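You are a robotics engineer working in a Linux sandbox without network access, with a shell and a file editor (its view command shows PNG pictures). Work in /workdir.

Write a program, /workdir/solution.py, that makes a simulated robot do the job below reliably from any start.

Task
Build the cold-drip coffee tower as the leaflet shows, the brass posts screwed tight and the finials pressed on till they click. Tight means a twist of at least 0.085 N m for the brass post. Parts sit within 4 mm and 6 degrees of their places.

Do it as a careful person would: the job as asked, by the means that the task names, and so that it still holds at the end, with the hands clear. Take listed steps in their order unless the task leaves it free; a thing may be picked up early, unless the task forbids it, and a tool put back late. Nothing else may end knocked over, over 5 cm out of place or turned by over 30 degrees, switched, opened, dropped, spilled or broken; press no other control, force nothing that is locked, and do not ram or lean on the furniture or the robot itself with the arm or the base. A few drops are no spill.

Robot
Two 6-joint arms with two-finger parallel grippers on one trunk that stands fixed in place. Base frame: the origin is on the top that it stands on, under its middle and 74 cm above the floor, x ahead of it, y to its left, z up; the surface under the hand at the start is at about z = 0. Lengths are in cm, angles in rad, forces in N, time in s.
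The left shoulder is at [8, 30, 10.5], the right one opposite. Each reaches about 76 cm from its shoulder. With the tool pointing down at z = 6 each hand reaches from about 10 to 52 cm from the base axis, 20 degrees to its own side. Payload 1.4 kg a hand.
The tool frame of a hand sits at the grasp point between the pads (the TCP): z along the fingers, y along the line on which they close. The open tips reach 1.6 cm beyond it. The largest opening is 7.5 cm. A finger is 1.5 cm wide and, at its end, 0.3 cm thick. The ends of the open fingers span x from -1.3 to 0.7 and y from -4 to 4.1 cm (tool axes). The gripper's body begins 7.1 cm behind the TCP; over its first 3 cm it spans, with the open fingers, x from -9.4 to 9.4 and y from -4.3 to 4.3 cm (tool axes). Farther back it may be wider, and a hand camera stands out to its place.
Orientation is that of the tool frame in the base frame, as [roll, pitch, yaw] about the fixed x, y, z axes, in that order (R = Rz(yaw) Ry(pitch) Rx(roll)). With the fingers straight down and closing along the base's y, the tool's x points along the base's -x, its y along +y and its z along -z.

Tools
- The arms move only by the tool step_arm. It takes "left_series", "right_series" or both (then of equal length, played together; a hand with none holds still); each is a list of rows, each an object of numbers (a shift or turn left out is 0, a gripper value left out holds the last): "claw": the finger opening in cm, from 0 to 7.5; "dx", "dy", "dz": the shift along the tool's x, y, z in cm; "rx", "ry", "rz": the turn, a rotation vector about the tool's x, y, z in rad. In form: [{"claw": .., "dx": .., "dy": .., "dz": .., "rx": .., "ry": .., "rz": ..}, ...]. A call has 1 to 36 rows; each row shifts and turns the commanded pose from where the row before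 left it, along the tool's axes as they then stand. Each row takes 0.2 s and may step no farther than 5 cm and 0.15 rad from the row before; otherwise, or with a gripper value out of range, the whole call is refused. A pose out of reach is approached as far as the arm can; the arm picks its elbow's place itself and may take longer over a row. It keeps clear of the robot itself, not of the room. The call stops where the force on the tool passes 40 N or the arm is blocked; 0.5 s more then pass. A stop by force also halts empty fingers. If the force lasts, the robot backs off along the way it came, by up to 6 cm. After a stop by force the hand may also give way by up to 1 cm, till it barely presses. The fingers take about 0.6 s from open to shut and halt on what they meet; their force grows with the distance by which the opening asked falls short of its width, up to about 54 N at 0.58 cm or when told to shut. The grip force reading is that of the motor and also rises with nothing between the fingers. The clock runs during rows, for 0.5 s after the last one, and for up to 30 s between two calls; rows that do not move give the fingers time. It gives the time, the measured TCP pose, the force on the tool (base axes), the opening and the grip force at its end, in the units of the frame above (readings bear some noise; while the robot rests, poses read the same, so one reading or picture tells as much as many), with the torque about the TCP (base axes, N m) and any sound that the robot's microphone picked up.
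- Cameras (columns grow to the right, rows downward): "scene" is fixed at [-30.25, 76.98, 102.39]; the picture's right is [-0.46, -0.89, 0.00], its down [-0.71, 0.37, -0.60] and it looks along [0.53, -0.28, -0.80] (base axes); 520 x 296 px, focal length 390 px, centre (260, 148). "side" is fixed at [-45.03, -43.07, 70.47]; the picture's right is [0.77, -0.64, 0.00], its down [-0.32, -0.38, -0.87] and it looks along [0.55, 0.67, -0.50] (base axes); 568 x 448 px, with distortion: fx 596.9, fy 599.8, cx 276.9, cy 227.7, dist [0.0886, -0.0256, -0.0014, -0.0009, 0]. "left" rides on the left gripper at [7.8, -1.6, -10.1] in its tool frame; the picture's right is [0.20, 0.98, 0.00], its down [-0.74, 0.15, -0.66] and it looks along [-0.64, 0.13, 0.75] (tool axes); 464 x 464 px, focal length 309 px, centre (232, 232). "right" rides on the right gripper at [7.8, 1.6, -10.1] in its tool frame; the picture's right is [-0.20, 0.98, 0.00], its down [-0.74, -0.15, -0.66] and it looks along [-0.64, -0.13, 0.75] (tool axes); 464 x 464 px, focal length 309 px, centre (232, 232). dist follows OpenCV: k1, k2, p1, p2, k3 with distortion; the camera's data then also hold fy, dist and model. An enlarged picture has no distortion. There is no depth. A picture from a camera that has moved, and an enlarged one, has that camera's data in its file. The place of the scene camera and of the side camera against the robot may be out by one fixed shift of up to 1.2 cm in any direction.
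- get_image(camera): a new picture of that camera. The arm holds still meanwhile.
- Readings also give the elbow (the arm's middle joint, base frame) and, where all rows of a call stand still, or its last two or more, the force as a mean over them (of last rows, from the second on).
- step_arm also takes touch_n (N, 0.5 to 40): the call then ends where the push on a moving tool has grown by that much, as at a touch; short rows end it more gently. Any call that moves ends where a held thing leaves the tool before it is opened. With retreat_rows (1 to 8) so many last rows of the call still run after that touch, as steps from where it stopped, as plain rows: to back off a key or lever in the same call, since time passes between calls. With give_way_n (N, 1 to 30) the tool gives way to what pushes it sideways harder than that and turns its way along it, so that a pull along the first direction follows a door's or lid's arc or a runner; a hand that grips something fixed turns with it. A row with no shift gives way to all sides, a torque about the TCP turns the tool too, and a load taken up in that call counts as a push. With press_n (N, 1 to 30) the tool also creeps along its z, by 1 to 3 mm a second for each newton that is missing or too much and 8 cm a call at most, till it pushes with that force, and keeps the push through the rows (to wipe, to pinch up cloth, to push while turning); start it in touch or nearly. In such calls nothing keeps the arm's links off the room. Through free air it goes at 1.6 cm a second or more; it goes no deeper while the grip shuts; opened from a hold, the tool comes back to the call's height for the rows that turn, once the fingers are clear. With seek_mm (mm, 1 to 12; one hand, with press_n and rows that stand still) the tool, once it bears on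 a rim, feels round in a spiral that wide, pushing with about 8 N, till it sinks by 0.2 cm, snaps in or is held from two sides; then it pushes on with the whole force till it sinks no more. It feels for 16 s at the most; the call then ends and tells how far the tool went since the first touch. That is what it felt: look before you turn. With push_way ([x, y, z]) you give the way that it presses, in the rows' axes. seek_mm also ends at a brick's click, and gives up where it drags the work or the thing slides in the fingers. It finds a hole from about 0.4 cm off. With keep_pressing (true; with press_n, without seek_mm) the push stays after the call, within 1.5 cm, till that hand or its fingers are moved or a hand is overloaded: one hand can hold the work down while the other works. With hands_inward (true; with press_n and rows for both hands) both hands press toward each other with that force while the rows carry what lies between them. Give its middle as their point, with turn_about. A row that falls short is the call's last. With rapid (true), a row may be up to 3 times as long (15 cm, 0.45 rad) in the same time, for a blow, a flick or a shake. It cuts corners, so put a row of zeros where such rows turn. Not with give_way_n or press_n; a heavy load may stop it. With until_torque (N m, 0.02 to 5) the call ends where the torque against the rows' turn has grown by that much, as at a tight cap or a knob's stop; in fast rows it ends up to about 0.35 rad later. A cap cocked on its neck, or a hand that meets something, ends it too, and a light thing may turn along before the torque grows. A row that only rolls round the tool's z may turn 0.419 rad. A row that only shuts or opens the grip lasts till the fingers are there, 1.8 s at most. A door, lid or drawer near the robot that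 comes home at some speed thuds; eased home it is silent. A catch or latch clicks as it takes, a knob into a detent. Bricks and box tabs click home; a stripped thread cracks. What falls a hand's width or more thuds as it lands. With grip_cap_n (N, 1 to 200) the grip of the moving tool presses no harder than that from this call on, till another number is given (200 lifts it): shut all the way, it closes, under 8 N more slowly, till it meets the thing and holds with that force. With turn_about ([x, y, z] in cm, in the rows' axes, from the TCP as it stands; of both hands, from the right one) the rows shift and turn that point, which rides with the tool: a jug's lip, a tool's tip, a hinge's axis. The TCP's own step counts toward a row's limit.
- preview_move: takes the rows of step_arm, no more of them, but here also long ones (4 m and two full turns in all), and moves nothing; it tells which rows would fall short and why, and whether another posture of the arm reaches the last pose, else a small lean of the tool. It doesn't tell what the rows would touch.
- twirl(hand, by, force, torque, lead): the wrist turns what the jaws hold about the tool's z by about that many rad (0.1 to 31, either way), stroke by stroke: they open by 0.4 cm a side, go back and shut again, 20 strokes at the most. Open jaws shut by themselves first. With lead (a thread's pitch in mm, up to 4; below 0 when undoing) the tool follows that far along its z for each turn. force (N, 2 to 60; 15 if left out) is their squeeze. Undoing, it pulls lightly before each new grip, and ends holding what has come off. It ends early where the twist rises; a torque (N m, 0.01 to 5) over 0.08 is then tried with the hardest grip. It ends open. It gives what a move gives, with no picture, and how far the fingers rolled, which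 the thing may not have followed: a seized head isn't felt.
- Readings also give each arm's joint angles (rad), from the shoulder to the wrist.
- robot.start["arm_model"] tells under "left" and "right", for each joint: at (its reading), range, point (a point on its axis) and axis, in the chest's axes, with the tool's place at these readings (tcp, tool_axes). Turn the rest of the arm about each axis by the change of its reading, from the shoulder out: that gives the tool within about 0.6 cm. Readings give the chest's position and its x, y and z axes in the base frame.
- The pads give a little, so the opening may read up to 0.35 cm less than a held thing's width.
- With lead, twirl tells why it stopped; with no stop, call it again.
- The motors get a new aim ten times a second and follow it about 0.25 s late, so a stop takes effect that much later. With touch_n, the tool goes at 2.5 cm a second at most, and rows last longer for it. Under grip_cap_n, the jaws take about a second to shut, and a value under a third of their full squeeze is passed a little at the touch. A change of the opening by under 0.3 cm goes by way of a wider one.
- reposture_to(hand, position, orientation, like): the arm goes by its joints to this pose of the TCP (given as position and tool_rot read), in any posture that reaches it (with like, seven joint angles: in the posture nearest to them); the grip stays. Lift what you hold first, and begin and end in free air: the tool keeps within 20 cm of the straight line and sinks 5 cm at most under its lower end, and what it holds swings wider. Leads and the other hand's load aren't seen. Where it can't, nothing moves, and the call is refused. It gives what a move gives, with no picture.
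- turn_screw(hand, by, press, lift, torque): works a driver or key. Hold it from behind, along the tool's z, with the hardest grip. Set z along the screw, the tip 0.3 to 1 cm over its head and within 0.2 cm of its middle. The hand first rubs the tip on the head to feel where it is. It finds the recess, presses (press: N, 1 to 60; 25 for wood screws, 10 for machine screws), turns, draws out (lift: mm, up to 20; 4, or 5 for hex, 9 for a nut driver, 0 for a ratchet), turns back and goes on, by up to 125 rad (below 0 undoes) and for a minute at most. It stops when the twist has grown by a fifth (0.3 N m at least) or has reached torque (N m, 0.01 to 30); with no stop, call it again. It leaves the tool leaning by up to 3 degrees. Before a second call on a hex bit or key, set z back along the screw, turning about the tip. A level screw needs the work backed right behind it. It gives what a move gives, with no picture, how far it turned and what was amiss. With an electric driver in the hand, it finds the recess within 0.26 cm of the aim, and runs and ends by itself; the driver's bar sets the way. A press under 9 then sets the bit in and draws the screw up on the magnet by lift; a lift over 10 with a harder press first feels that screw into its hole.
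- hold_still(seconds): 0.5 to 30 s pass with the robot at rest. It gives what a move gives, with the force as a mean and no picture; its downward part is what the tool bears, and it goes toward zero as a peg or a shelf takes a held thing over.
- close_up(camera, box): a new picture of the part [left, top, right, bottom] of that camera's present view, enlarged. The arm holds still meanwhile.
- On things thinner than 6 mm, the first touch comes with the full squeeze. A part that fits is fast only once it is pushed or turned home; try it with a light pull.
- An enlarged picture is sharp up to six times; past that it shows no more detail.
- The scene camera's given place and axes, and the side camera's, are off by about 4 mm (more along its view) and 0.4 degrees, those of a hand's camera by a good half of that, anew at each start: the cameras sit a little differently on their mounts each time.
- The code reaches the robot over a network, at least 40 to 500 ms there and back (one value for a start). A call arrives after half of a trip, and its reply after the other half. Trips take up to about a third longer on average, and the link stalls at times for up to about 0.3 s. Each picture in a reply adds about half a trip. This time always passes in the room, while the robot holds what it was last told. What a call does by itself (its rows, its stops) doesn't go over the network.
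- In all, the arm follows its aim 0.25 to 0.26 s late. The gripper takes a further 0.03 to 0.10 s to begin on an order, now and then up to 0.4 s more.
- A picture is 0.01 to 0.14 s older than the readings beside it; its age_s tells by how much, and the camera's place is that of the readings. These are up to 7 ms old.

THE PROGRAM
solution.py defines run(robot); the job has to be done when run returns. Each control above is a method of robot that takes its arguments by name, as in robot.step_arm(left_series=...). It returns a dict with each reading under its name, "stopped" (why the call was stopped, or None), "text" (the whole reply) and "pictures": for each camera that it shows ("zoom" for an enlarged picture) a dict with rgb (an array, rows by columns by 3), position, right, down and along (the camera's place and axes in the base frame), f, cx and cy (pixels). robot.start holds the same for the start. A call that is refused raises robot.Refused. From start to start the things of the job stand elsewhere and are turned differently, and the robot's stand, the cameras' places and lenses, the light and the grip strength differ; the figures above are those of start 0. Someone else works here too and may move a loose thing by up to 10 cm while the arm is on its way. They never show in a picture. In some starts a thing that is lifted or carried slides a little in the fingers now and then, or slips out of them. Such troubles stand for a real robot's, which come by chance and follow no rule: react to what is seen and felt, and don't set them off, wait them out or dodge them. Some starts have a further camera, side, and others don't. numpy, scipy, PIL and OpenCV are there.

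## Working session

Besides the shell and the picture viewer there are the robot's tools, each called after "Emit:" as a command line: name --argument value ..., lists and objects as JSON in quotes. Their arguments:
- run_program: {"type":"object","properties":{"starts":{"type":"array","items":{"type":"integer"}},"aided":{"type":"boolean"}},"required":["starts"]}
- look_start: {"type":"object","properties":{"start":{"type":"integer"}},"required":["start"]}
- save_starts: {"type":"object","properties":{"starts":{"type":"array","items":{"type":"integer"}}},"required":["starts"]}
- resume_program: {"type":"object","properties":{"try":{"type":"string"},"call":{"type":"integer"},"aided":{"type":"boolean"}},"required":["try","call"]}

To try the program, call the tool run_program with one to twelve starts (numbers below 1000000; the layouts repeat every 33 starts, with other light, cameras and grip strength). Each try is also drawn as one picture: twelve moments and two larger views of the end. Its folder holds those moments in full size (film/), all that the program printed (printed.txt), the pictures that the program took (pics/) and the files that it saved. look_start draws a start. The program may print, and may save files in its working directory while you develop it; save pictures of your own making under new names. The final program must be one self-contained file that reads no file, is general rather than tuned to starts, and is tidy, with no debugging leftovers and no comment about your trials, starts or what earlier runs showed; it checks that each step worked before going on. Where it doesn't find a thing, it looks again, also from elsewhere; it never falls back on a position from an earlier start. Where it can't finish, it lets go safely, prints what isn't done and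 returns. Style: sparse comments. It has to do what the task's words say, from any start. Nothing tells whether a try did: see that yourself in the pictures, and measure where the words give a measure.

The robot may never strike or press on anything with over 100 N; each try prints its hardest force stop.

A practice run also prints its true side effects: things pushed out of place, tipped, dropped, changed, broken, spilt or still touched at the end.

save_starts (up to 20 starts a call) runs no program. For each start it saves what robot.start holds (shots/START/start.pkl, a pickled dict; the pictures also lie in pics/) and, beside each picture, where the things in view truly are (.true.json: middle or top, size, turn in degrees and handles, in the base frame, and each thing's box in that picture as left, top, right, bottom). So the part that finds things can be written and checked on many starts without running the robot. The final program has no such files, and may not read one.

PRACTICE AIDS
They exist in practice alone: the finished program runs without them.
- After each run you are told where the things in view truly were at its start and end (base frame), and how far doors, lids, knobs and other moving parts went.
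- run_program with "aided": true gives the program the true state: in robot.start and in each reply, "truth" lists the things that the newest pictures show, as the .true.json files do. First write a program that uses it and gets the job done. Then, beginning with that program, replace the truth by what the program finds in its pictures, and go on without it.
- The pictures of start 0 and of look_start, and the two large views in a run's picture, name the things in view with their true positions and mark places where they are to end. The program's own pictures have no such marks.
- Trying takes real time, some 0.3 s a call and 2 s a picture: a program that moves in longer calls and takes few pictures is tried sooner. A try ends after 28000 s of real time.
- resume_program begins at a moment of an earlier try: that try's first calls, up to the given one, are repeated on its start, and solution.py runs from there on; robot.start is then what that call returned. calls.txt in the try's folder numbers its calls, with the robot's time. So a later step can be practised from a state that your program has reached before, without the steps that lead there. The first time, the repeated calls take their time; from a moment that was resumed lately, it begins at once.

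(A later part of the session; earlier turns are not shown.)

Emit:
run_program --starts '[25,26,27,28,29,30,31,32,43,16,20,22]' --aided true

```text
start 25: the program ran to its end; ended at 1178 s after 701 calls; force stops 0; side effects: none; picture: runs/026_start25/film.png
truly, at the start (base frame, cm): tall glass beaker middle [45.2, 1.9, 3.7], turned 179.0 degrees; beaker collar middle [21.6, 21.4, 0.9], turned 172.0 degrees; narrow coffee glass middle [40.0, 13.2, 3.3], turned -94.0 degrees; stemmed steel filter middle [22.5, 0.4, 1.9], turned -11.0 degrees; steel drip spreader middle [24.3, 11.0, 0.9], turned -176.0 degrees; wide water glass middle [50.4, 19.6, 3.6], turned 86.0 degrees; wooden water lid middle [5.6, 9.2, 0.9], turned 15.0 degrees; brass drip valve middle [19.2, 59.0, 5.8], turned -58.0 degrees; round deck middle [43.7, 46.0, 1.9], turned -90.0 degrees; round deck middle [43.7, 63.0, 1.9], turned -90.0 degrees; black post middle [26.2, 42.7, 6.3], turned -58.0 degrees; black post middle [23.2, 47.3, 6.3], turned -58.0 degrees; black post middle [20.3, 52.0, 6.3], turned -58.0 degrees; brass post middle [30.9, 45.7, 6.7], turned -58.0 degrees; brass finial middle [15.2, 36.5, 1.1], turned 84.0 degrees; brass post middle [28.0, 50.3, 6.7], turned -58.0 degrees
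truly, at the end (base frame, cm): tall glass beaker middle [36.3, 26.9, 4.9], turned -26.0 degrees; beaker collar middle [36.3, 27.0, 8.8], turned -123.0 degrees; narrow coffee glass middle [36.1, 26.9, 14.3], turned -64.0 degrees; stemmed steel filter middle [36.1, 27.0, 14.9], turned 26.0 degrees; steel drip spreader middle [36.1, 26.9, 17.8], turned -135.0 degrees; wide water glass middle [36.4, 26.9, 24.4], turned 32.0 degrees; wooden water lid middle [26.2, 6.9, 0.9], turned 100.0 degrees; brass drip valve middle [36.5, 26.9, 25.8], turned -114.0 degrees; round deck middle [36.3, 26.9, 12.1], turned -90.0 degrees; round deck middle [36.5, 26.9, 21.9], turned -90.0 degrees; black post middle [41.9, 26.9, 18.1], turned -90.0 degrees; black post middle [33.7, 22.2, 18.1], turned -126.0 degrees; black post middle [33.7, 31.8, 18.1], turned -120.0 degrees; brass post middle [41.9, 27.0, 8.3], turned 153.0 degrees; brass finial middle [33.7, 31.8, 23.6], turned 24.0 degrees; brass post middle [33.6, 22.2, 8.3], turned -112.0 degrees
Stopped: the lid has to be taken anew
steps 18 calls 701 pics 174 cpu 109

start 26: the program ran to its end; ended at 514 s after 214 calls; force stops 1, the hardest at 46 N; side effects: dt low1 is still touched; picture: runs/026_start26/film.png
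truly, at the start (base frame, cm): tall glass beaker middle [51.7, -40.0, 3.7], turned 72.0 degrees; beaker collar middle [6.0, -10.0, 0.9], turned 102.0 degrees; narrow coffee glass middle [45.3, -11.1, 3.3], turned 102.0 degrees; stemmed steel filter middle [31.4, -36.2, 1.9], turned 128.0 degrees; steel drip spreader middle [48.9, -25.9, 0.9], turned 149.0 degrees; wide water glass middle [37.4, -49.4, 3.6], turned -22.0 degrees; wooden water lid middle [18.1, -38.9, 0.9], turned -160.0 degrees; brass drip valve middle [24.1, 24.9, 5.8], turned -92.0 degrees; round deck middle [39.1, 9.3, 1.9], turned -89.0 degrees; round deck middle [38.9, 26.3, 1.9], turned -89.0 degrees; black post middle [20.7, 7.6, 6.3], turned -92.0 degrees; black post middle [20.9, 13.0, 6.3], turned -92.0 degrees; black post middle [21.1, 18.5, 6.3], turned -92.0 degrees; brass post middle [26.3, 7.3, 6.7], turned -92.0 degrees; brass post middle [26.5, 12.8, 6.7], turned -92.0 degrees; brass finial middle [14.3, -3.5, 1.1], turned -73.0 degrees
truly, at the end (base frame, cm): tall glass beaker middle [51.7, -40.0, 3.7], turned 72.0 degrees; beaker collar middle [5.8, -10.1, 0.9], turned 101.0 degrees; narrow coffee glass middle [47.4, -6.4, 3.3], turned 37.0 degrees; stemmed steel filter middle [34.9, -33.8, 1.9], turned 115.0 degrees; steel drip spreader middle [48.9, -25.9, 0.9], turned 149.0 degrees; wide water glass middle [37.4, -49.6, 3.6], turned -34.0 degrees; wooden water lid middle [23.5, -28.0, 0.9], turned -166.0 degrees; brass drip valve middle [24.2, 25.0, 5.8], turned -92.0 degrees; round deck middle [39.1, 9.3, 1.9], turned -89.0 degrees; round deck middle [38.9, 26.3, 1.9], turned -89.0 degrees; black post middle [20.7, 7.7, 6.3], turned -92.0 degrees; black post middle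 [20.9, 13.2, 6.3], turned -92.0 degrees; black post middle [21.1, 18.7, 6.3], turned -92.0 degrees; brass post middle [18.0, -2.5, 9.5], turned -137.0 degrees; brass post middle [12.7, 2.1, 8.4], turned -43.0 degrees; brass finial middle [5.5, -2.7, 0.9], turned -123.0 degrees
Stopped: the left arm was stopped: out of reach
steps 1 calls 214 pics 88 cpu 131

start 27: the program ran to its end; ended at 1285 s after 723 calls; force stops 0; side effects: none; picture: runs/026_start27/film.png
truly, at the start (base frame, cm): tall glass beaker middle [57.8, -13.5, 3.7], turned -18.0 degrees; beaker collar middle [19.3, -29.9, 0.9], turned 106.0 degrees; narrow coffee glass middle [49.4, -45.9, 3.3], turned -126.0 degrees; stemmed steel filter middle [23.6, -20.8, 1.9], turned 66.0 degrees; steel drip spreader middle [41.8, -35.0, 0.9], turned -127.0 degrees; wide water glass middle [32.4, -28.8, 3.6], turned -1.0 degrees; wooden water lid middle [21.7, -53.2, 0.9], turned 146.0 degrees; brass drip valve middle [17.9, 9.9, 5.8], turned -106.0 degrees; round deck middle [38.1, 11.3, 1.9], turned -81.0 degrees; round deck middle [35.4, 28.0, 1.9], turned -81.0 degrees; black post middle [10.2, -6.1, 6.3], turned -106.0 degrees; black post middle [11.8, -0.8, 6.3], turned -106.0 degrees; black post middle [13.3, 4.4, 6.3], turned -106.0 degrees; brass post middle [15.6, -7.7, 6.7], turned -106.0 degrees; brass finial middle [50.1, -26.9, 1.1], turned -5.0 degrees; brass post middle [17.2, -2.4, 6.7], turned -106.0 degrees
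truly, at the end (base frame, cm): tall glass beaker middle [36.4, -13.0, 4.9], turned -36.0 degrees; beaker collar middle [36.4, -13.0, 8.8], turned 137.0 degrees; narrow coffee glass middle [36.2, -13.1, 14.3], turned -78.0 degrees; stemmed steel filter middle [36.1, -13.1, 14.9], turned 102.0 degrees; steel drip spreader middle [36.2, -13.1, 17.8], turned -84.0 degrees; wide water glass middle [32.4, -28.8, 3.6], turned -1.0 degrees; wooden water lid middle [21.7, -53.2, 0.9], turned 146.0 degrees; brass drip valve middle [17.9, 9.9, 5.8], turned -106.0 degrees; round deck middle [36.3, -13.0, 12.1], turned -90.0 degrees; round deck middle [36.8, -13.7, 22.0], turned -91.0 degrees; black post middle [42.1, -13.4, 18.2], turned -155.0 degrees; black post middle [33.2, -7.8, 18.2], turned -156.0 degrees; black post middle [33.9, -18.0, 18.2], turned -160.0 degrees; brass post middle [41.9, -13.0, 8.3], turned -144.0 degrees; brass finial middle [31.0, -46.4, 1.1], turned -30.0 degrees; brass post middle [33.7, -8.3, 8.3], turned -131.0 degrees
Stopped: the finial has to be taken anew
steps 14 calls 723 pics 217 cpu 139

start 28: the program ran to its end; ended at 1117 s after 633 calls; force stops 0; side effects: none; picture: runs/026_start28/film.png
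truly, at the start (base frame, cm): tall glass beaker middle [33.6, -13.1, 3.7], turned 174.0 degrees; beaker collar middle [18.6, 11.6, 0.9], turned -75.0 degrees; narrow coffee glass middle [61.3, 4.6, 3.3], turned -173.0 degrees; stemmed steel filter middle [34.0, -3.3, 1.9], turned 30.0 degrees; steel drip spreader middle [14.6, 3.0, 0.9], turned 7.0 degrees; wide water glass middle [41.8, -7.7, 3.6], turned -179.0 degrees; wooden water lid middle [58.5, 29.0, 0.9], turned -162.0 degrees; brass drip valve middle [25.1, 61.8, 5.8], turned -83.0 degrees; round deck middle [43.2, 48.9, 1.9], turned -85.0 degrees; round deck middle [41.8, 65.8, 1.9], turned -85.0 degrees; black post middle [24.4, 44.1, 6.3], turned -83.0 degrees; black post middle [23.7, 49.6, 6.3], turned -83.0 degrees; black post middle [23.1, 55.0, 6.3], turned -83.0 degrees; brass post middle [29.9, 44.7, 6.7], turned -83.0 degrees; brass finial middle [22.8, 36.5, 1.1], turned -128.0 degrees; brass post middle [29.3, 50.2, 6.7], turned -83.0 degrees
truly, at the end (base frame, cm): tall glass beaker middle [36.6, 27.0, 4.9], turned -93.0 degrees; beaker collar middle [36.6, 26.9, 8.8], turned 41.0 degrees; narrow coffee glass middle [36.2, 27.0, 14.3], turned -150.0 degrees; stemmed steel filter middle [36.2, 27.0, 14.9], turned 53.0 degrees; steel drip spreader middle [36.2, 27.1, 17.8], turned 77.0 degrees; wide water glass middle [36.6, 27.0, 24.4], turned -136.0 degrees; wooden water lid middle [36.5, 26.9, 28.2], turned -120.0 degrees; brass drip valve middle [36.7, 27.0, 25.8], turned -145.0 degrees; round deck middle [36.4, 26.9, 12.1], turned -90.0 degrees; round deck middle [36.6, 27.0, 21.9], turned -90.0 degrees; black post middle [42.0, 27.0, 18.1], turned -120.0 degrees; black post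 middle [33.7, 22.3, 18.1], turned -150.0 degrees; brass post middle [42.0, 27.0, 8.3], turned -114.0 degrees; brass finial middle [42.0, 27.0, 23.6], turned 173.0 degrees; brass post middle [33.7, 22.2, 8.3], turned -133.0 degrees; brass finial middle [33.7, 22.3, 23.6], turned 144.0 degrees
steps 19 calls 633 pics 149 cpu 102

start 29: the program ran to its end; ended at 1552 s after 835 calls; force stops 0; side effects: none; picture: runs/026_start29/film.png
truly, at the start (base frame, cm): tall glass beaker middle [25.0, -37.4, 3.7], turned 177.0 degrees; beaker collar middle [50.6, -20.0, 0.9], turned -84.0 degrees; narrow coffee glass middle [56.1, -35.8, 3.3], turned 23.0 degrees; stemmed steel filter middle [23.6, -8.4, 1.9], turned 118.0 degrees; steel drip spreader middle [30.4, -26.2, 0.9], turned -169.0 degrees; wide water glass middle [43.0, -30.5, 3.6], turned -108.0 degrees; wooden water lid middle [20.0, -52.2, 0.9], turned -143.0 degrees; brass drip valve middle [24.4, 22.2, 5.8], turned -85.0 degrees; round deck middle [39.6, 10.4, 1.9], turned -90.0 degrees; round deck middle [39.6, 27.4, 1.9], turned -90.0 degrees; black post middle [23.0, 4.5, 6.3], turned -85.0 degrees; black post middle [22.5, 10.0, 6.3], turned -85.0 degrees; black post middle [22.1, 15.5, 6.3], turned -85.0 degrees; brass post middle [28.6, 5.0, 6.7], turned -85.0 degrees; brass finial middle [8.7, -3.1, 1.1], turned 6.0 degrees; brass post middle [28.1, 10.5, 6.7], turned -85.0 degrees
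truly, at the end (base frame, cm): tall glass beaker middle [36.5, -12.8, 4.9], turned -161.0 degrees; beaker collar middle [36.5, -12.7, 8.8], turned -57.0 degrees; narrow coffee glass middle [36.4, -12.8, 14.3], turned 56.0 degrees; stemmed steel filter middle [36.3, -12.9, 14.9], turned 109.0 degrees; steel drip spreader middle [36.3, -12.8, 17.8], turned -130.0 degrees; wide water glass middle [36.8, -12.6, 24.4], turned -95.0 degrees; wooden water lid middle [36.9, -12.5, 28.2], turned -55.0 degrees; brass drip valve middle [36.9, -12.6, 25.8], turned -121.0 degrees; round deck middle [36.5, -12.8, 12.1], turned -93.0 degrees; round deck middle [36.7, -12.6, 21.9], turned -92.0 degrees; black post middle [42.1, -12.9, 18.1], turned -129.0 degrees; black post middle [34.0, -7.8, 18.1], turned -122.0 degrees; black post middle [33.7, -17.3, 18.1], turned -129.0 degrees; brass post middle [42.1, -13.0, 8.3], turned -140.0 degrees; brass finial middle [34.0, -7.8, 23.6], turned -116.0 degrees; brass post middle [33.6, -17.4, 8.3], turned -77.0 degrees
steps 19 calls 835 pics 243 cpu 290

start 30: the program ran to its end; ended at 1092 s after 623 calls; force stops 0; side effects: none; picture: runs/026_start30/film.png
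truly, at the start (base frame, cm): tall glass beaker middle [48.0, -24.2, 3.7], turned 90.0 degrees; beaker collar middle [58.2, 2.8, 0.9], turned 43.0 degrees; narrow coffee glass middle [62.4, 14.0, 3.3], turned 42.0 degrees; stemmed steel filter middle [13.6, -13.7, 1.9], turned 9.0 degrees; steel drip spreader middle [23.7, 2.8, 0.9], turned 150.0 degrees; wide water glass middle [11.8, 5.4, 3.6], turned -115.0 degrees; wooden water lid middle [25.6, -15.2, 0.9], turned -157.0 degrees; brass drip valve middle [24.6, 50.0, 5.8], turned -89.0 degrees; round deck middle [43.8, 37.2, 1.9], turned -94.0 degrees; round deck middle [44.9, 54.1, 1.9], turned -94.0 degrees; black post middle [22.2, 32.5, 6.3], turned -89.0 degrees; black post middle [22.1, 38.0, 6.3], turned -89.0 degrees; black post middle [21.9, 43.5, 6.3], turned -89.0 degrees; brass post middle [27.8, 32.6, 6.7], turned -89.0 degrees; brass finial middle [22.4, 8.9, 1.1], turned 59.0 degrees; brass post middle [27.7, 38.1, 6.7], turned -89.0 degrees
truly, at the end (base frame, cm): tall glass beaker middle [36.4, 17.0, 4.9], turned -137.0 degrees; narrow coffee glass middle [36.2, 16.8, 14.3], turned 37.0 degrees; stemmed steel filter middle [36.1, 16.9, 14.9], turned 70.0 degrees; steel drip spreader middle [36.2, 16.8, 17.8], turned -173.0 degrees; wide water glass middle [36.4, 16.8, 24.4], turned -42.0 degrees; wooden water lid middle [36.5, 16.8, 28.2], turned -121.0 degrees; brass drip valve middle [36.5, 16.8, 25.8], turned -156.0 degrees; round deck middle [36.3, 16.9, 12.1], turned -89.0 degrees; round deck middle [36.4, 16.9, 21.9], turned 150.0 degrees; black post middle [42.0, 16.9, 18.1], turned -145.0 degrees; black post middle [33.8, 12.1, 18.1], turned 162.0 degrees; black post middle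 [33.6, 21.7, 18.1], turned -168.0 degrees; brass post middle [41.9, 17.0, 8.3], turned -110.0 degrees; brass finial middle [42.0, 16.9, 23.6], turned 95.0 degrees; brass post middle [33.7, 12.2, 8.3], turned -140.0 degrees; brass finial middle [33.6, 21.7, 23.6], turned 36.0 degrees
steps 19 calls 623 pics 147 cpu 97

start 31: the program ran to its end; ended at 2309 s after 1047 calls; force stops 0; side effects: none; picture: runs/026_start31/film.png
truly, at the start (base frame, cm): tall glass beaker middle [38.4, -13.3, 3.7], turned 93.0 degrees; beaker collar middle [23.4, -1.3, 0.9], turned -16.0 degrees; narrow coffee glass middle [54.6, -10.5, 3.3], turned 130.0 degrees; stemmed steel filter middle [54.9, 2.3, 1.9], turned -37.0 degrees; steel drip spreader middle [28.5, -19.7, 0.9], turned 45.0 degrees; wide water glass middle [32.9, -3.6, 3.6], turned -118.0 degrees; wooden water lid middle [10.1, -4.1, 0.9], turned -54.0 degrees; brass drip valve middle [28.8, 49.0, 5.8], turned -89.0 degrees; round deck middle [43.7, 36.0, 1.9], turned -90.0 degrees; round deck middle [43.7, 53.0, 1.9], turned -90.0 degrees; black post middle [26.3, 31.4, 6.3], turned -89.0 degrees; black post middle [26.2, 36.9, 6.3], turned -89.0 degrees; black post middle [26.1, 42.4, 6.3], turned -89.0 degrees; brass post middle [31.9, 31.6, 6.7], turned -89.0 degrees; brass finial middle [12.5, 43.0, 1.1], turned -69.0 degrees; brass post middle [31.8, 37.1, 6.7], turned -89.0 degrees
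truly, at the end (base frame, cm): tall glass beaker middle [36.4, 17.0, 4.9], turned -57.0 degrees; beaker collar middle [36.4, 17.0, 8.8], turned 14.0 degrees; narrow coffee glass middle [36.2, 17.1, 14.3], turned 147.0 degrees; stemmed steel filter middle [36.1, 17.1, 14.9], turned -49.0 degrees; steel drip spreader middle [36.2, 17.0, 17.8], turned 99.0 degrees; wide water glass middle [36.5, 16.9, 24.4], turned -69.0 degrees; wooden water lid middle [10.1, -4.1, 0.9], turned -54.0 degrees; brass drip valve middle [36.5, 17.0, 25.8], turned 52.0 degrees; round deck middle [36.3, 17.0, 12.1], turned -90.0 degrees; round deck middle [36.5, 16.9, 21.9], turned 150.0 degrees; black post middle [42.0, 17.0, 18.1], turned -138.0 degrees; black post middle [33.7, 21.7, 18.1], turned -125.0 degrees; black post middle [33.7, 12.2, 18.1], turned -132.0 degrees; brass post middle [41.9, 17.0, 8.3], turned -108.0 degrees; brass finial middle [33.7, 12.2, 23.6], turned 171.0 degrees; brass post middle [33.7, 12.2, 8.3], turned -150.0 degrees
File "solution.py", line 2308, in f
    if s.n > CFG['calls'] or s.pics > CFG['pics'] or time.process_time() - _T0[0] > CFG['cpu']: raise KeyError('dev cap')
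                                                                                                ^^^^^^^^^^^^^^^^^^^^^^^^^
KeyError: 'dev cap'

steps 17 calls 1047 pics 381 cpu 561

start 32: the program ran to its end; ended at 1370 s after 634 calls; force stops 0; side effects: none; picture: runs/026_start32/film.png
truly, at the start (base frame, cm): tall glass beaker middle [2.3, -14.7, 3.7], turned 80.0 degrees; beaker collar middle [61.6, -23.5, 0.9], turned -124.0 degrees; stemmed steel filter middle [45.1, -20.1, 1.9], turned -167.0 degrees; steel drip spreader middle [21.6, -14.9, 0.9], turned -76.0 degrees; wide water glass middle [21.1, -43.7, 3.6], turned 1.0 degrees; wooden water lid middle [37.8, -17.8, 0.9], turned -176.0 degrees; brass drip valve middle [22.8, 28.8, 5.8], turned -90.0 degrees; round deck middle [43.1, 19.9, 1.9], turned -85.0 degrees; round deck middle [41.6, 36.8, 1.9], turned -85.0 degrees; black post middle [19.9, 11.4, 6.3], turned -90.0 degrees; black post middle [19.9, 16.9, 6.3], turned -90.0 degrees; black post middle [19.9, 22.3, 6.3], turned -90.0 degrees; brass post middle [25.5, 11.3, 6.7], turned -90.0 degrees; brass post middle [25.5, 16.8, 6.7], turned -90.0 degrees; brass finial middle [21.9, 0.3, 1.1], turned -58.0 degrees; brass post middle [25.5, 22.3, 6.7], turned -90.0 degrees
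truly, at the end (base frame, cm): tall glass beaker middle [36.4, -2.9, 4.9], turned -53.0 degrees; beaker collar middle [36.4, -2.9, 8.8], turned -88.0 degrees; stemmed steel filter middle [36.4, -3.2, 14.9], turned -131.0 degrees; steel drip spreader middle [36.4, -3.1, 17.8], turned -58.0 degrees; wide water glass middle [36.7, -3.0, 24.4], turned 116.0 degrees; wooden water lid middle [36.7, -2.9, 28.2], turned -158.0 degrees; brass drip valve middle [36.7, -3.0, 25.8], turned -95.0 degrees; round deck middle [36.6, -3.0, 12.1], turned -90.0 degrees; round deck middle [36.7, -3.0, 21.9], turned -90.0 degrees; black post middle [42.1, -2.9, 18.1], turned -126.0 degrees; black post middle [33.8, -7.7, 18.1], turned -120.0 degrees; black post middle [33.9, 1.9, 18.1], turned -60.0 degrees; brass post middle [33.8, -7.7, 8.3], turned -107.0 degrees; brass post middle [42.1, -2.9, 8.3], turned -58.0 degrees; brass finial middle [42.1, -2.9, 23.6], turned -16.0 degrees; brass post middle [33.8, 1.8, 8.3], turned -112.0 degrees
steps 19 calls 634 pics 139 cpu 103

start 43: the program ran to its end; ended at 1074 s after 598 calls; force stops 0; side effects: none; picture: runs/026_start43/film.png
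truly, at the start (base frame, cm): tall glass beaker middle [11.1, 10.7, 3.7], turned 177.0 degrees; beaker collar middle [50.7, 34.1, 0.9], turned -131.0 degrees; narrow coffee glass middle [39.5, 13.4, 3.3], turned -168.0 degrees; stemmed steel filter middle [20.7, 38.9, 1.9], turned 161.0 degrees; steel drip spreader middle [58.4, 13.3, 0.9], turned -103.0 degrees; wide water glass middle [29.6, 7.1, 3.6], turned -96.0 degrees; wooden water lid middle [20.6, 21.6, 0.9], turned 95.0 degrees; brass drip valve middle [28.4, 68.8, 5.8], turned -88.0 degrees; round deck middle [43.7, 56.0, 1.9], turned -90.0 degrees; round deck middle [43.7, 73.0, 1.9], turned -90.0 degrees; black post middle [26.2, 51.2, 6.3], turned -88.0 degrees; black post middle [26.0, 56.7, 6.3], turned -88.0 degrees; black post middle [25.8, 62.2, 6.3], turned -88.0 degrees; brass post middle [31.8, 51.4, 6.7], turned -88.0 degrees; brass finial middle [15.2, 38.1, 1.1], turned -19.0 degrees; brass post middle [31.6, 56.9, 6.7], turned -88.0 degrees
truly, at the end (base frame, cm): tall glass beaker middle [36.5, 36.9, 4.9], turned -111.0 degrees; beaker collar middle [36.5, 36.9, 8.8], turned -101.0 degrees; narrow coffee glass middle [36.4, 36.9, 14.3], turned -133.0 degrees; stemmed steel filter middle [36.2, 36.9, 14.9], turned 131.0 degrees; steel drip spreader middle [36.3, 36.9, 17.8], turned -73.0 degrees; wide water glass middle [36.6, 37.1, 24.4], turned -47.0 degrees; wooden water lid middle [36.7, 37.1, 28.2], turned 60.0 degrees; brass drip valve middle [36.6, 37.0, 25.8], turned -132.0 degrees; round deck middle [36.4, 37.0, 12.1], turned -90.0 degrees; round deck middle [36.6, 37.0, 21.9], turned -89.0 degrees; black post middle [42.0, 37.0, 18.1], turned -121.0 degrees; black post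 middle [33.7, 41.8, 18.1], turned -116.0 degrees; black post middle [33.7, 32.2, 18.1], turned -119.0 degrees; brass post middle [41.9, 37.0, 8.3], turned -102.0 degrees; brass finial middle [33.7, 32.2, 23.6], turned -103.0 degrees; brass post middle [33.7, 41.7, 8.3], turned -90.0 degrees
steps 19 calls 598 pics 135 cpu 92

start 16: the program ran to its end; ended at 1450 s after 699 calls; force stops 0; side effects: none; picture: runs/026_start16/film.png
truly, at the start (base frame, cm): tall glass beaker middle [35.2, -13.0, 3.7], turned -7.0 degrees; beaker collar middle [15.1, -8.9, 0.9], turned 150.0 degrees; narrow coffee glass middle [58.1, -19.3, 3.3], turned -88.0 degrees; stemmed steel filter middle [14.6, -33.2, 1.9], turned 39.0 degrees; steel drip spreader middle [53.6, -30.1, 0.9], turned 49.0 degrees; wide water glass middle [5.0, -15.5, 3.6], turned -41.0 degrees; wooden water lid middle [25.8, -7.5, 0.9], turned -130.0 degrees; brass drip valve middle [28.9, 37.8, 5.8], turned -94.0 degrees; round deck middle [43.7, 26.0, 1.9], turned -90.0 degrees; round deck middle [43.7, 43.0, 1.9], turned -90.0 degrees; black post middle [24.8, 20.6, 6.3], turned -94.0 degrees; black post middle [25.2, 26.0, 6.3], turned -94.0 degrees; black post middle [25.6, 31.5, 6.3], turned -94.0 degrees; brass post middle [30.4, 20.2, 6.7], turned -94.0 degrees; brass finial middle [43.1, -5.6, 1.1], turned -58.0 degrees; brass post middle [30.8, 25.6, 6.7], turned -94.0 degrees
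truly, at the end (base frame, cm): tall glass beaker middle [36.5, 7.0, 4.9], turned 103.0 degrees; beaker collar middle [36.5, 7.0, 8.8], turned -171.0 degrees; narrow coffee glass middle [36.3, 7.0, 14.3], turned -50.0 degrees; stemmed steel filter middle [36.2, 7.1, 14.9], turned 129.0 degrees; steel drip spreader middle [36.4, 7.0, 17.8], turned 110.0 degrees; wide water glass middle [36.5, 7.1, 24.4], turned 19.0 degrees; wooden water lid middle [36.5, 7.0, 28.2], turned -106.0 degrees; brass drip valve middle [36.5, 7.0, 25.8], turned -167.0 degrees; round deck middle [36.4, 7.0, 12.1], turned -90.0 degrees; round deck middle [36.5, 7.1, 21.9], turned -90.0 degrees; black post middle [33.8, 11.8, 18.1], turned -54.0 degrees; black post middle [33.8, 2.3, 18.1], turned -90.0 degrees; black post middle [42.0, 7.0, 18.1], turned -96.0 degrees; brass post middle [33.7, 11.8, 8.3], turned -103.0 degrees; brass finial middle [33.8, 2.3, 23.6], turned -58.0 degrees; brass post middle [33.7, 2.3, 8.3], turned -127.0 degrees
steps 19 calls 699 pics 161 cpu 138

start 20: the program ran to its end; ended at 1213 s after 663 calls; force stops 0; side effects: none; picture: runs/026_start20/film.png
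truly, at the start (base frame, cm): tall glass beaker middle [63.7, -5.5, 3.7], turned -56.0 degrees; beaker collar middle [12.7, 9.8, 0.9], turned 175.0 degrees; narrow coffee glass middle [24.4, -9.6, 3.3], turned 71.0 degrees; stemmed steel filter middle [31.4, 0.9, 1.9], turned -112.0 degrees; steel drip spreader middle [5.7, -14.4, 0.9], turned -9.0 degrees; wide water glass middle [46.8, -4.8, 3.6], turned 7.0 degrees; wooden water lid middle [10.1, -4.6, 0.9], turned -170.0 degrees; brass drip valve middle [28.7, 54.0, 5.8], turned -87.0 degrees; round deck middle [43.7, 36.0, 1.9], turned -90.0 degrees; round deck middle [43.7, 53.0, 1.9], turned -90.0 degrees; black post middle [26.7, 36.4, 6.3], turned -87.0 degrees; black post middle [26.4, 41.9, 6.3], turned -87.0 degrees; black post middle [26.2, 47.4, 6.3], turned -87.0 degrees; brass post middle [32.2, 36.7, 6.7], turned -87.0 degrees; brass finial middle [12.9, 18.4, 1.1], turned 140.0 degrees; brass post middle [32.0, 42.2, 6.7], turned -87.0 degrees
truly, at the end (base frame, cm): tall glass beaker middle [36.6, 17.2, 4.9], turned 34.0 degrees; beaker collar middle [36.6, 17.3, 8.8], turned -176.0 degrees; narrow coffee glass middle [36.4, 17.3, 14.3], turned 110.0 degrees; stemmed steel filter middle [36.3, 17.3, 14.9], turned -78.0 degrees; steel drip spreader middle [36.4, 17.3, 17.8], turned 79.0 degrees; wide water glass middle [36.9, 17.2, 24.4], turned 23.0 degrees; wooden water lid middle [36.8, 17.1, 28.2], turned -80.0 degrees; brass drip valve middle [36.9, 17.2, 25.8], turned -158.0 degrees; round deck middle [36.6, 17.3, 12.1], turned -92.0 degrees; round deck middle [36.7, 17.2, 21.9], turned -93.0 degrees; black post middle [33.7, 12.6, 18.1], turned -153.0 degrees; black post middle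 [42.1, 17.0, 18.1], turned -128.0 degrees; black post middle [34.1, 22.1, 18.1], turned -144.0 degrees; brass post middle [42.1, 17.0, 8.3], turned -122.0 degrees; brass finial middle [34.1, 22.1, 23.6], turned -96.0 degrees; brass post middle [33.6, 12.6, 8.3], turned -145.0 degrees
steps 19 calls 663 pics 160 cpu 117

start 22: the program ran to its end; ended at 1215 s after 618 calls; force stops 0; side effects: none; picture: runs/026_start22/film.png
truly, at the start (base frame, cm): tall glass beaker middle [18.7, -21.2, 3.7], turned 111.0 degrees; beaker collar middle [17.1, 21.2, 0.9], turned 142.0 degrees; narrow coffee glass middle [59.6, -3.5, 3.3], turned 146.0 degrees; stemmed steel filter middle [26.8, 1.2, 1.9], turned -58.0 degrees; steel drip spreader middle [32.2, -27.3, 0.9], turned 14.0 degrees; wide water glass middle [44.9, -4.9, 3.6], turned 141.0 degrees; wooden water lid middle [33.9, -13.9, 0.9], turned 56.0 degrees; brass drip valve middle [24.2, 49.5, 5.8], turned -99.0 degrees; round deck middle [42.5, 41.4, 1.9], turned -81.0 degrees; round deck middle [39.9, 58.1, 1.9], turned -81.0 degrees; black post middle [18.5, 32.7, 6.3], turned -99.0 degrees; black post middle [19.4, 38.1, 6.3], turned -99.0 degrees; black post middle [20.3, 43.5, 6.3], turned -99.0 degrees; brass post middle [24.1, 31.8, 6.7], turned -99.0 degrees; brass finial middle [50.2, 28.8, 1.1], turned 68.0 degrees; brass post middle [25.0, 37.2, 6.7], turned -99.0 degrees
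truly, at the end (base frame, cm): tall glass beaker middle [36.4, 16.9, 4.9], turned -135.0 degrees; beaker collar middle [36.4, 17.0, 8.8], turned 154.0 degrees; narrow coffee glass middle [36.3, 17.0, 14.3], turned 152.0 degrees; stemmed steel filter middle [36.2, 17.2, 14.9], turned -53.0 degrees; steel drip spreader middle [36.3, 17.1, 17.8], turned 56.0 degrees; wide water glass middle [36.4, 16.9, 24.4], turned 167.0 degrees; wooden water lid middle [36.4, 16.9, 28.2], turned 91.0 degrees; brass drip valve middle [36.4, 16.9, 25.8], turned -169.0 degrees; round deck middle [36.3, 16.9, 21.9], turned -91.0 degrees; round deck middle [36.5, 17.0, 12.1], turned 150.0 degrees; black post middle [33.6, 12.2, 18.1], turned -175.0 degrees; black post middle [41.9, 17.0, 18.1], turned -175.0 degrees; black post middle [33.7, 21.8, 18.1], turned 168.0 degrees; brass post middle [33.7, 21.8, 8.3], turned -143.0 degrees; brass finial middle [33.6, 12.2, 23.6], turned 26.0 degrees; brass post middle [33.7, 12.2, 8.3], turned -161.0 degrees
steps 19 calls 618 pics 149 cpu 103
```

```bash
cd /workdir && cat dev/keep.sh dev/sum.sh dev/ctx.sh && ls && dev/keep.sh 026; dev/sum.sh 026 | cut -c1-220
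```

```text
#!/bin/bash
# keep.sh NNN: copy what matters of a run to data/
for d in /workdir/runs/$1_start*; do s=${d##*start}; mkdir -p /workdir/data/$1/$s; cp -rl $d/{looks,pics,views,log.txt,moves.pkl} $d/ck*.pkl /workdir/data/$1/$s/ 2>/dev/null; done
#!/bin/bash
for d in /workdir/data/$1/*/; do echo "== $(basename $d) $(grep ^END $d/log.txt)"; awk '/^STEP/{st=$2} /^##/{k=st" "substr($0,4,100); sub(/; trying again/,"",k); c[k]++; if(c[k]==1) o[n++]=k} /leant on/{l++} /heard: /{if($0!~/snap/){match($0,/heard: [a-z, ]*/); h=h" ["st" "substr($0,RSTART+7,RLENGTH-7)"]"}} END{for(i=0;i<n&&i<7;i++) print "  ",c[o[i]]"x", o[i]; if(l||h) print "   leant",l+0,h}' $d/log.txt; done
#!/bin/bash
# ctx.sh RUN/S pattern before after [nth]
f=/workdir/data/$1/log.txt; n=$(grep -n "$2" $f | sed -n "${5:-1}p" | cut -d: -f1); sed -n "$((n-$3)),$((n+$4))p" $f | sed -e 's/ Tz [-0-9.]* / /' -e 's/  */ /g' | cut -c1-${W:-190}
data
dev
my
pics
runs
shots
solution.py
src
src_bak_022
src_bak_023
src_bak_024
start0
== 16 END 19 calls 699 t 1449.7 cpu 138
   1x 7 no way to carry the filter
   5x 7 the right arm was stopped: out of reach
   1x 8 the spreader has to be taken in another way
== 20 END 19 calls 663 t 1212.8 cpu 117
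   4x 3 the beaker is not where it was
== 22 END 19 calls 618 t 1215.0 cpu 103
   1x 5 the deck slipped out of the fingers
== 25 END 18 calls 701 t 1178.2 cpu 109
   11x 18 the left arm was stopped: out of reach
== 26 END 1 calls 214 t 514.1 cpu 131
   1x 0 the brass is not where it was
   1x 1 the right arm was stopped: stopped in row 6 (right hand): the force on the tool passed its limit at 
   5x 1 the tower is not where it was
   3x 1 the right arm was stopped: out of reach
   1x 1 the brass is not seen in the fingers
   1x 1 the brass has to be taken anew
== 27 END 14 calls 723 t 1285.4 cpu 139
   7x 13 the tower is not where it was
   2x 13 the finial has to be taken anew
   8x 14 the tower is not where it was
   2x 14 the finial has to be taken anew
   1x 14 the finial did not click
   leant 0  [13 pop]
== 28 END 19 calls 633 t 1116.8 cpu 102
   1x 4 the collar has to be taken in another way
== 29 END 19 calls 835 t 1552.2 cpu 290
   1x 2 the brass slipped out of the fingers
   1x 2 the brass is not found
   1x 2 no way to carry the brass
   1x 2 the brass has to be taken anew
== 30 END 19 calls 623 t 1092.0 cpu 97
   1x 18 the lid has to be taken in another way
== 31 END 17 calls 1047 t 2305.7 cpu 561
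   1x 3 the beaker has to be taken in another way
   1x 3 the left arm was stopped: stopped in row 7 (left hand): the held thing left the tool; the commanded 
   1x 3 the beaker slipped out of the fingers
   1x 3 the beaker has to be taken anew
   1x 17 the valve slipped out of the fingers
   2x 17 no way to carry the valve
   1x 17 the valve does not sit in its place
   leant 0  [17 thud ]
== 32 END 19 calls 634 t 1369.8 cpu 103
   1x 3 the beaker has to be taken in another way
   1x 6 the narrow slipped out of the fingers
   2x 17 the left arm was stopped: out of reach
== 43 END 19 calls 598 t 1073.5 cpu 92
```

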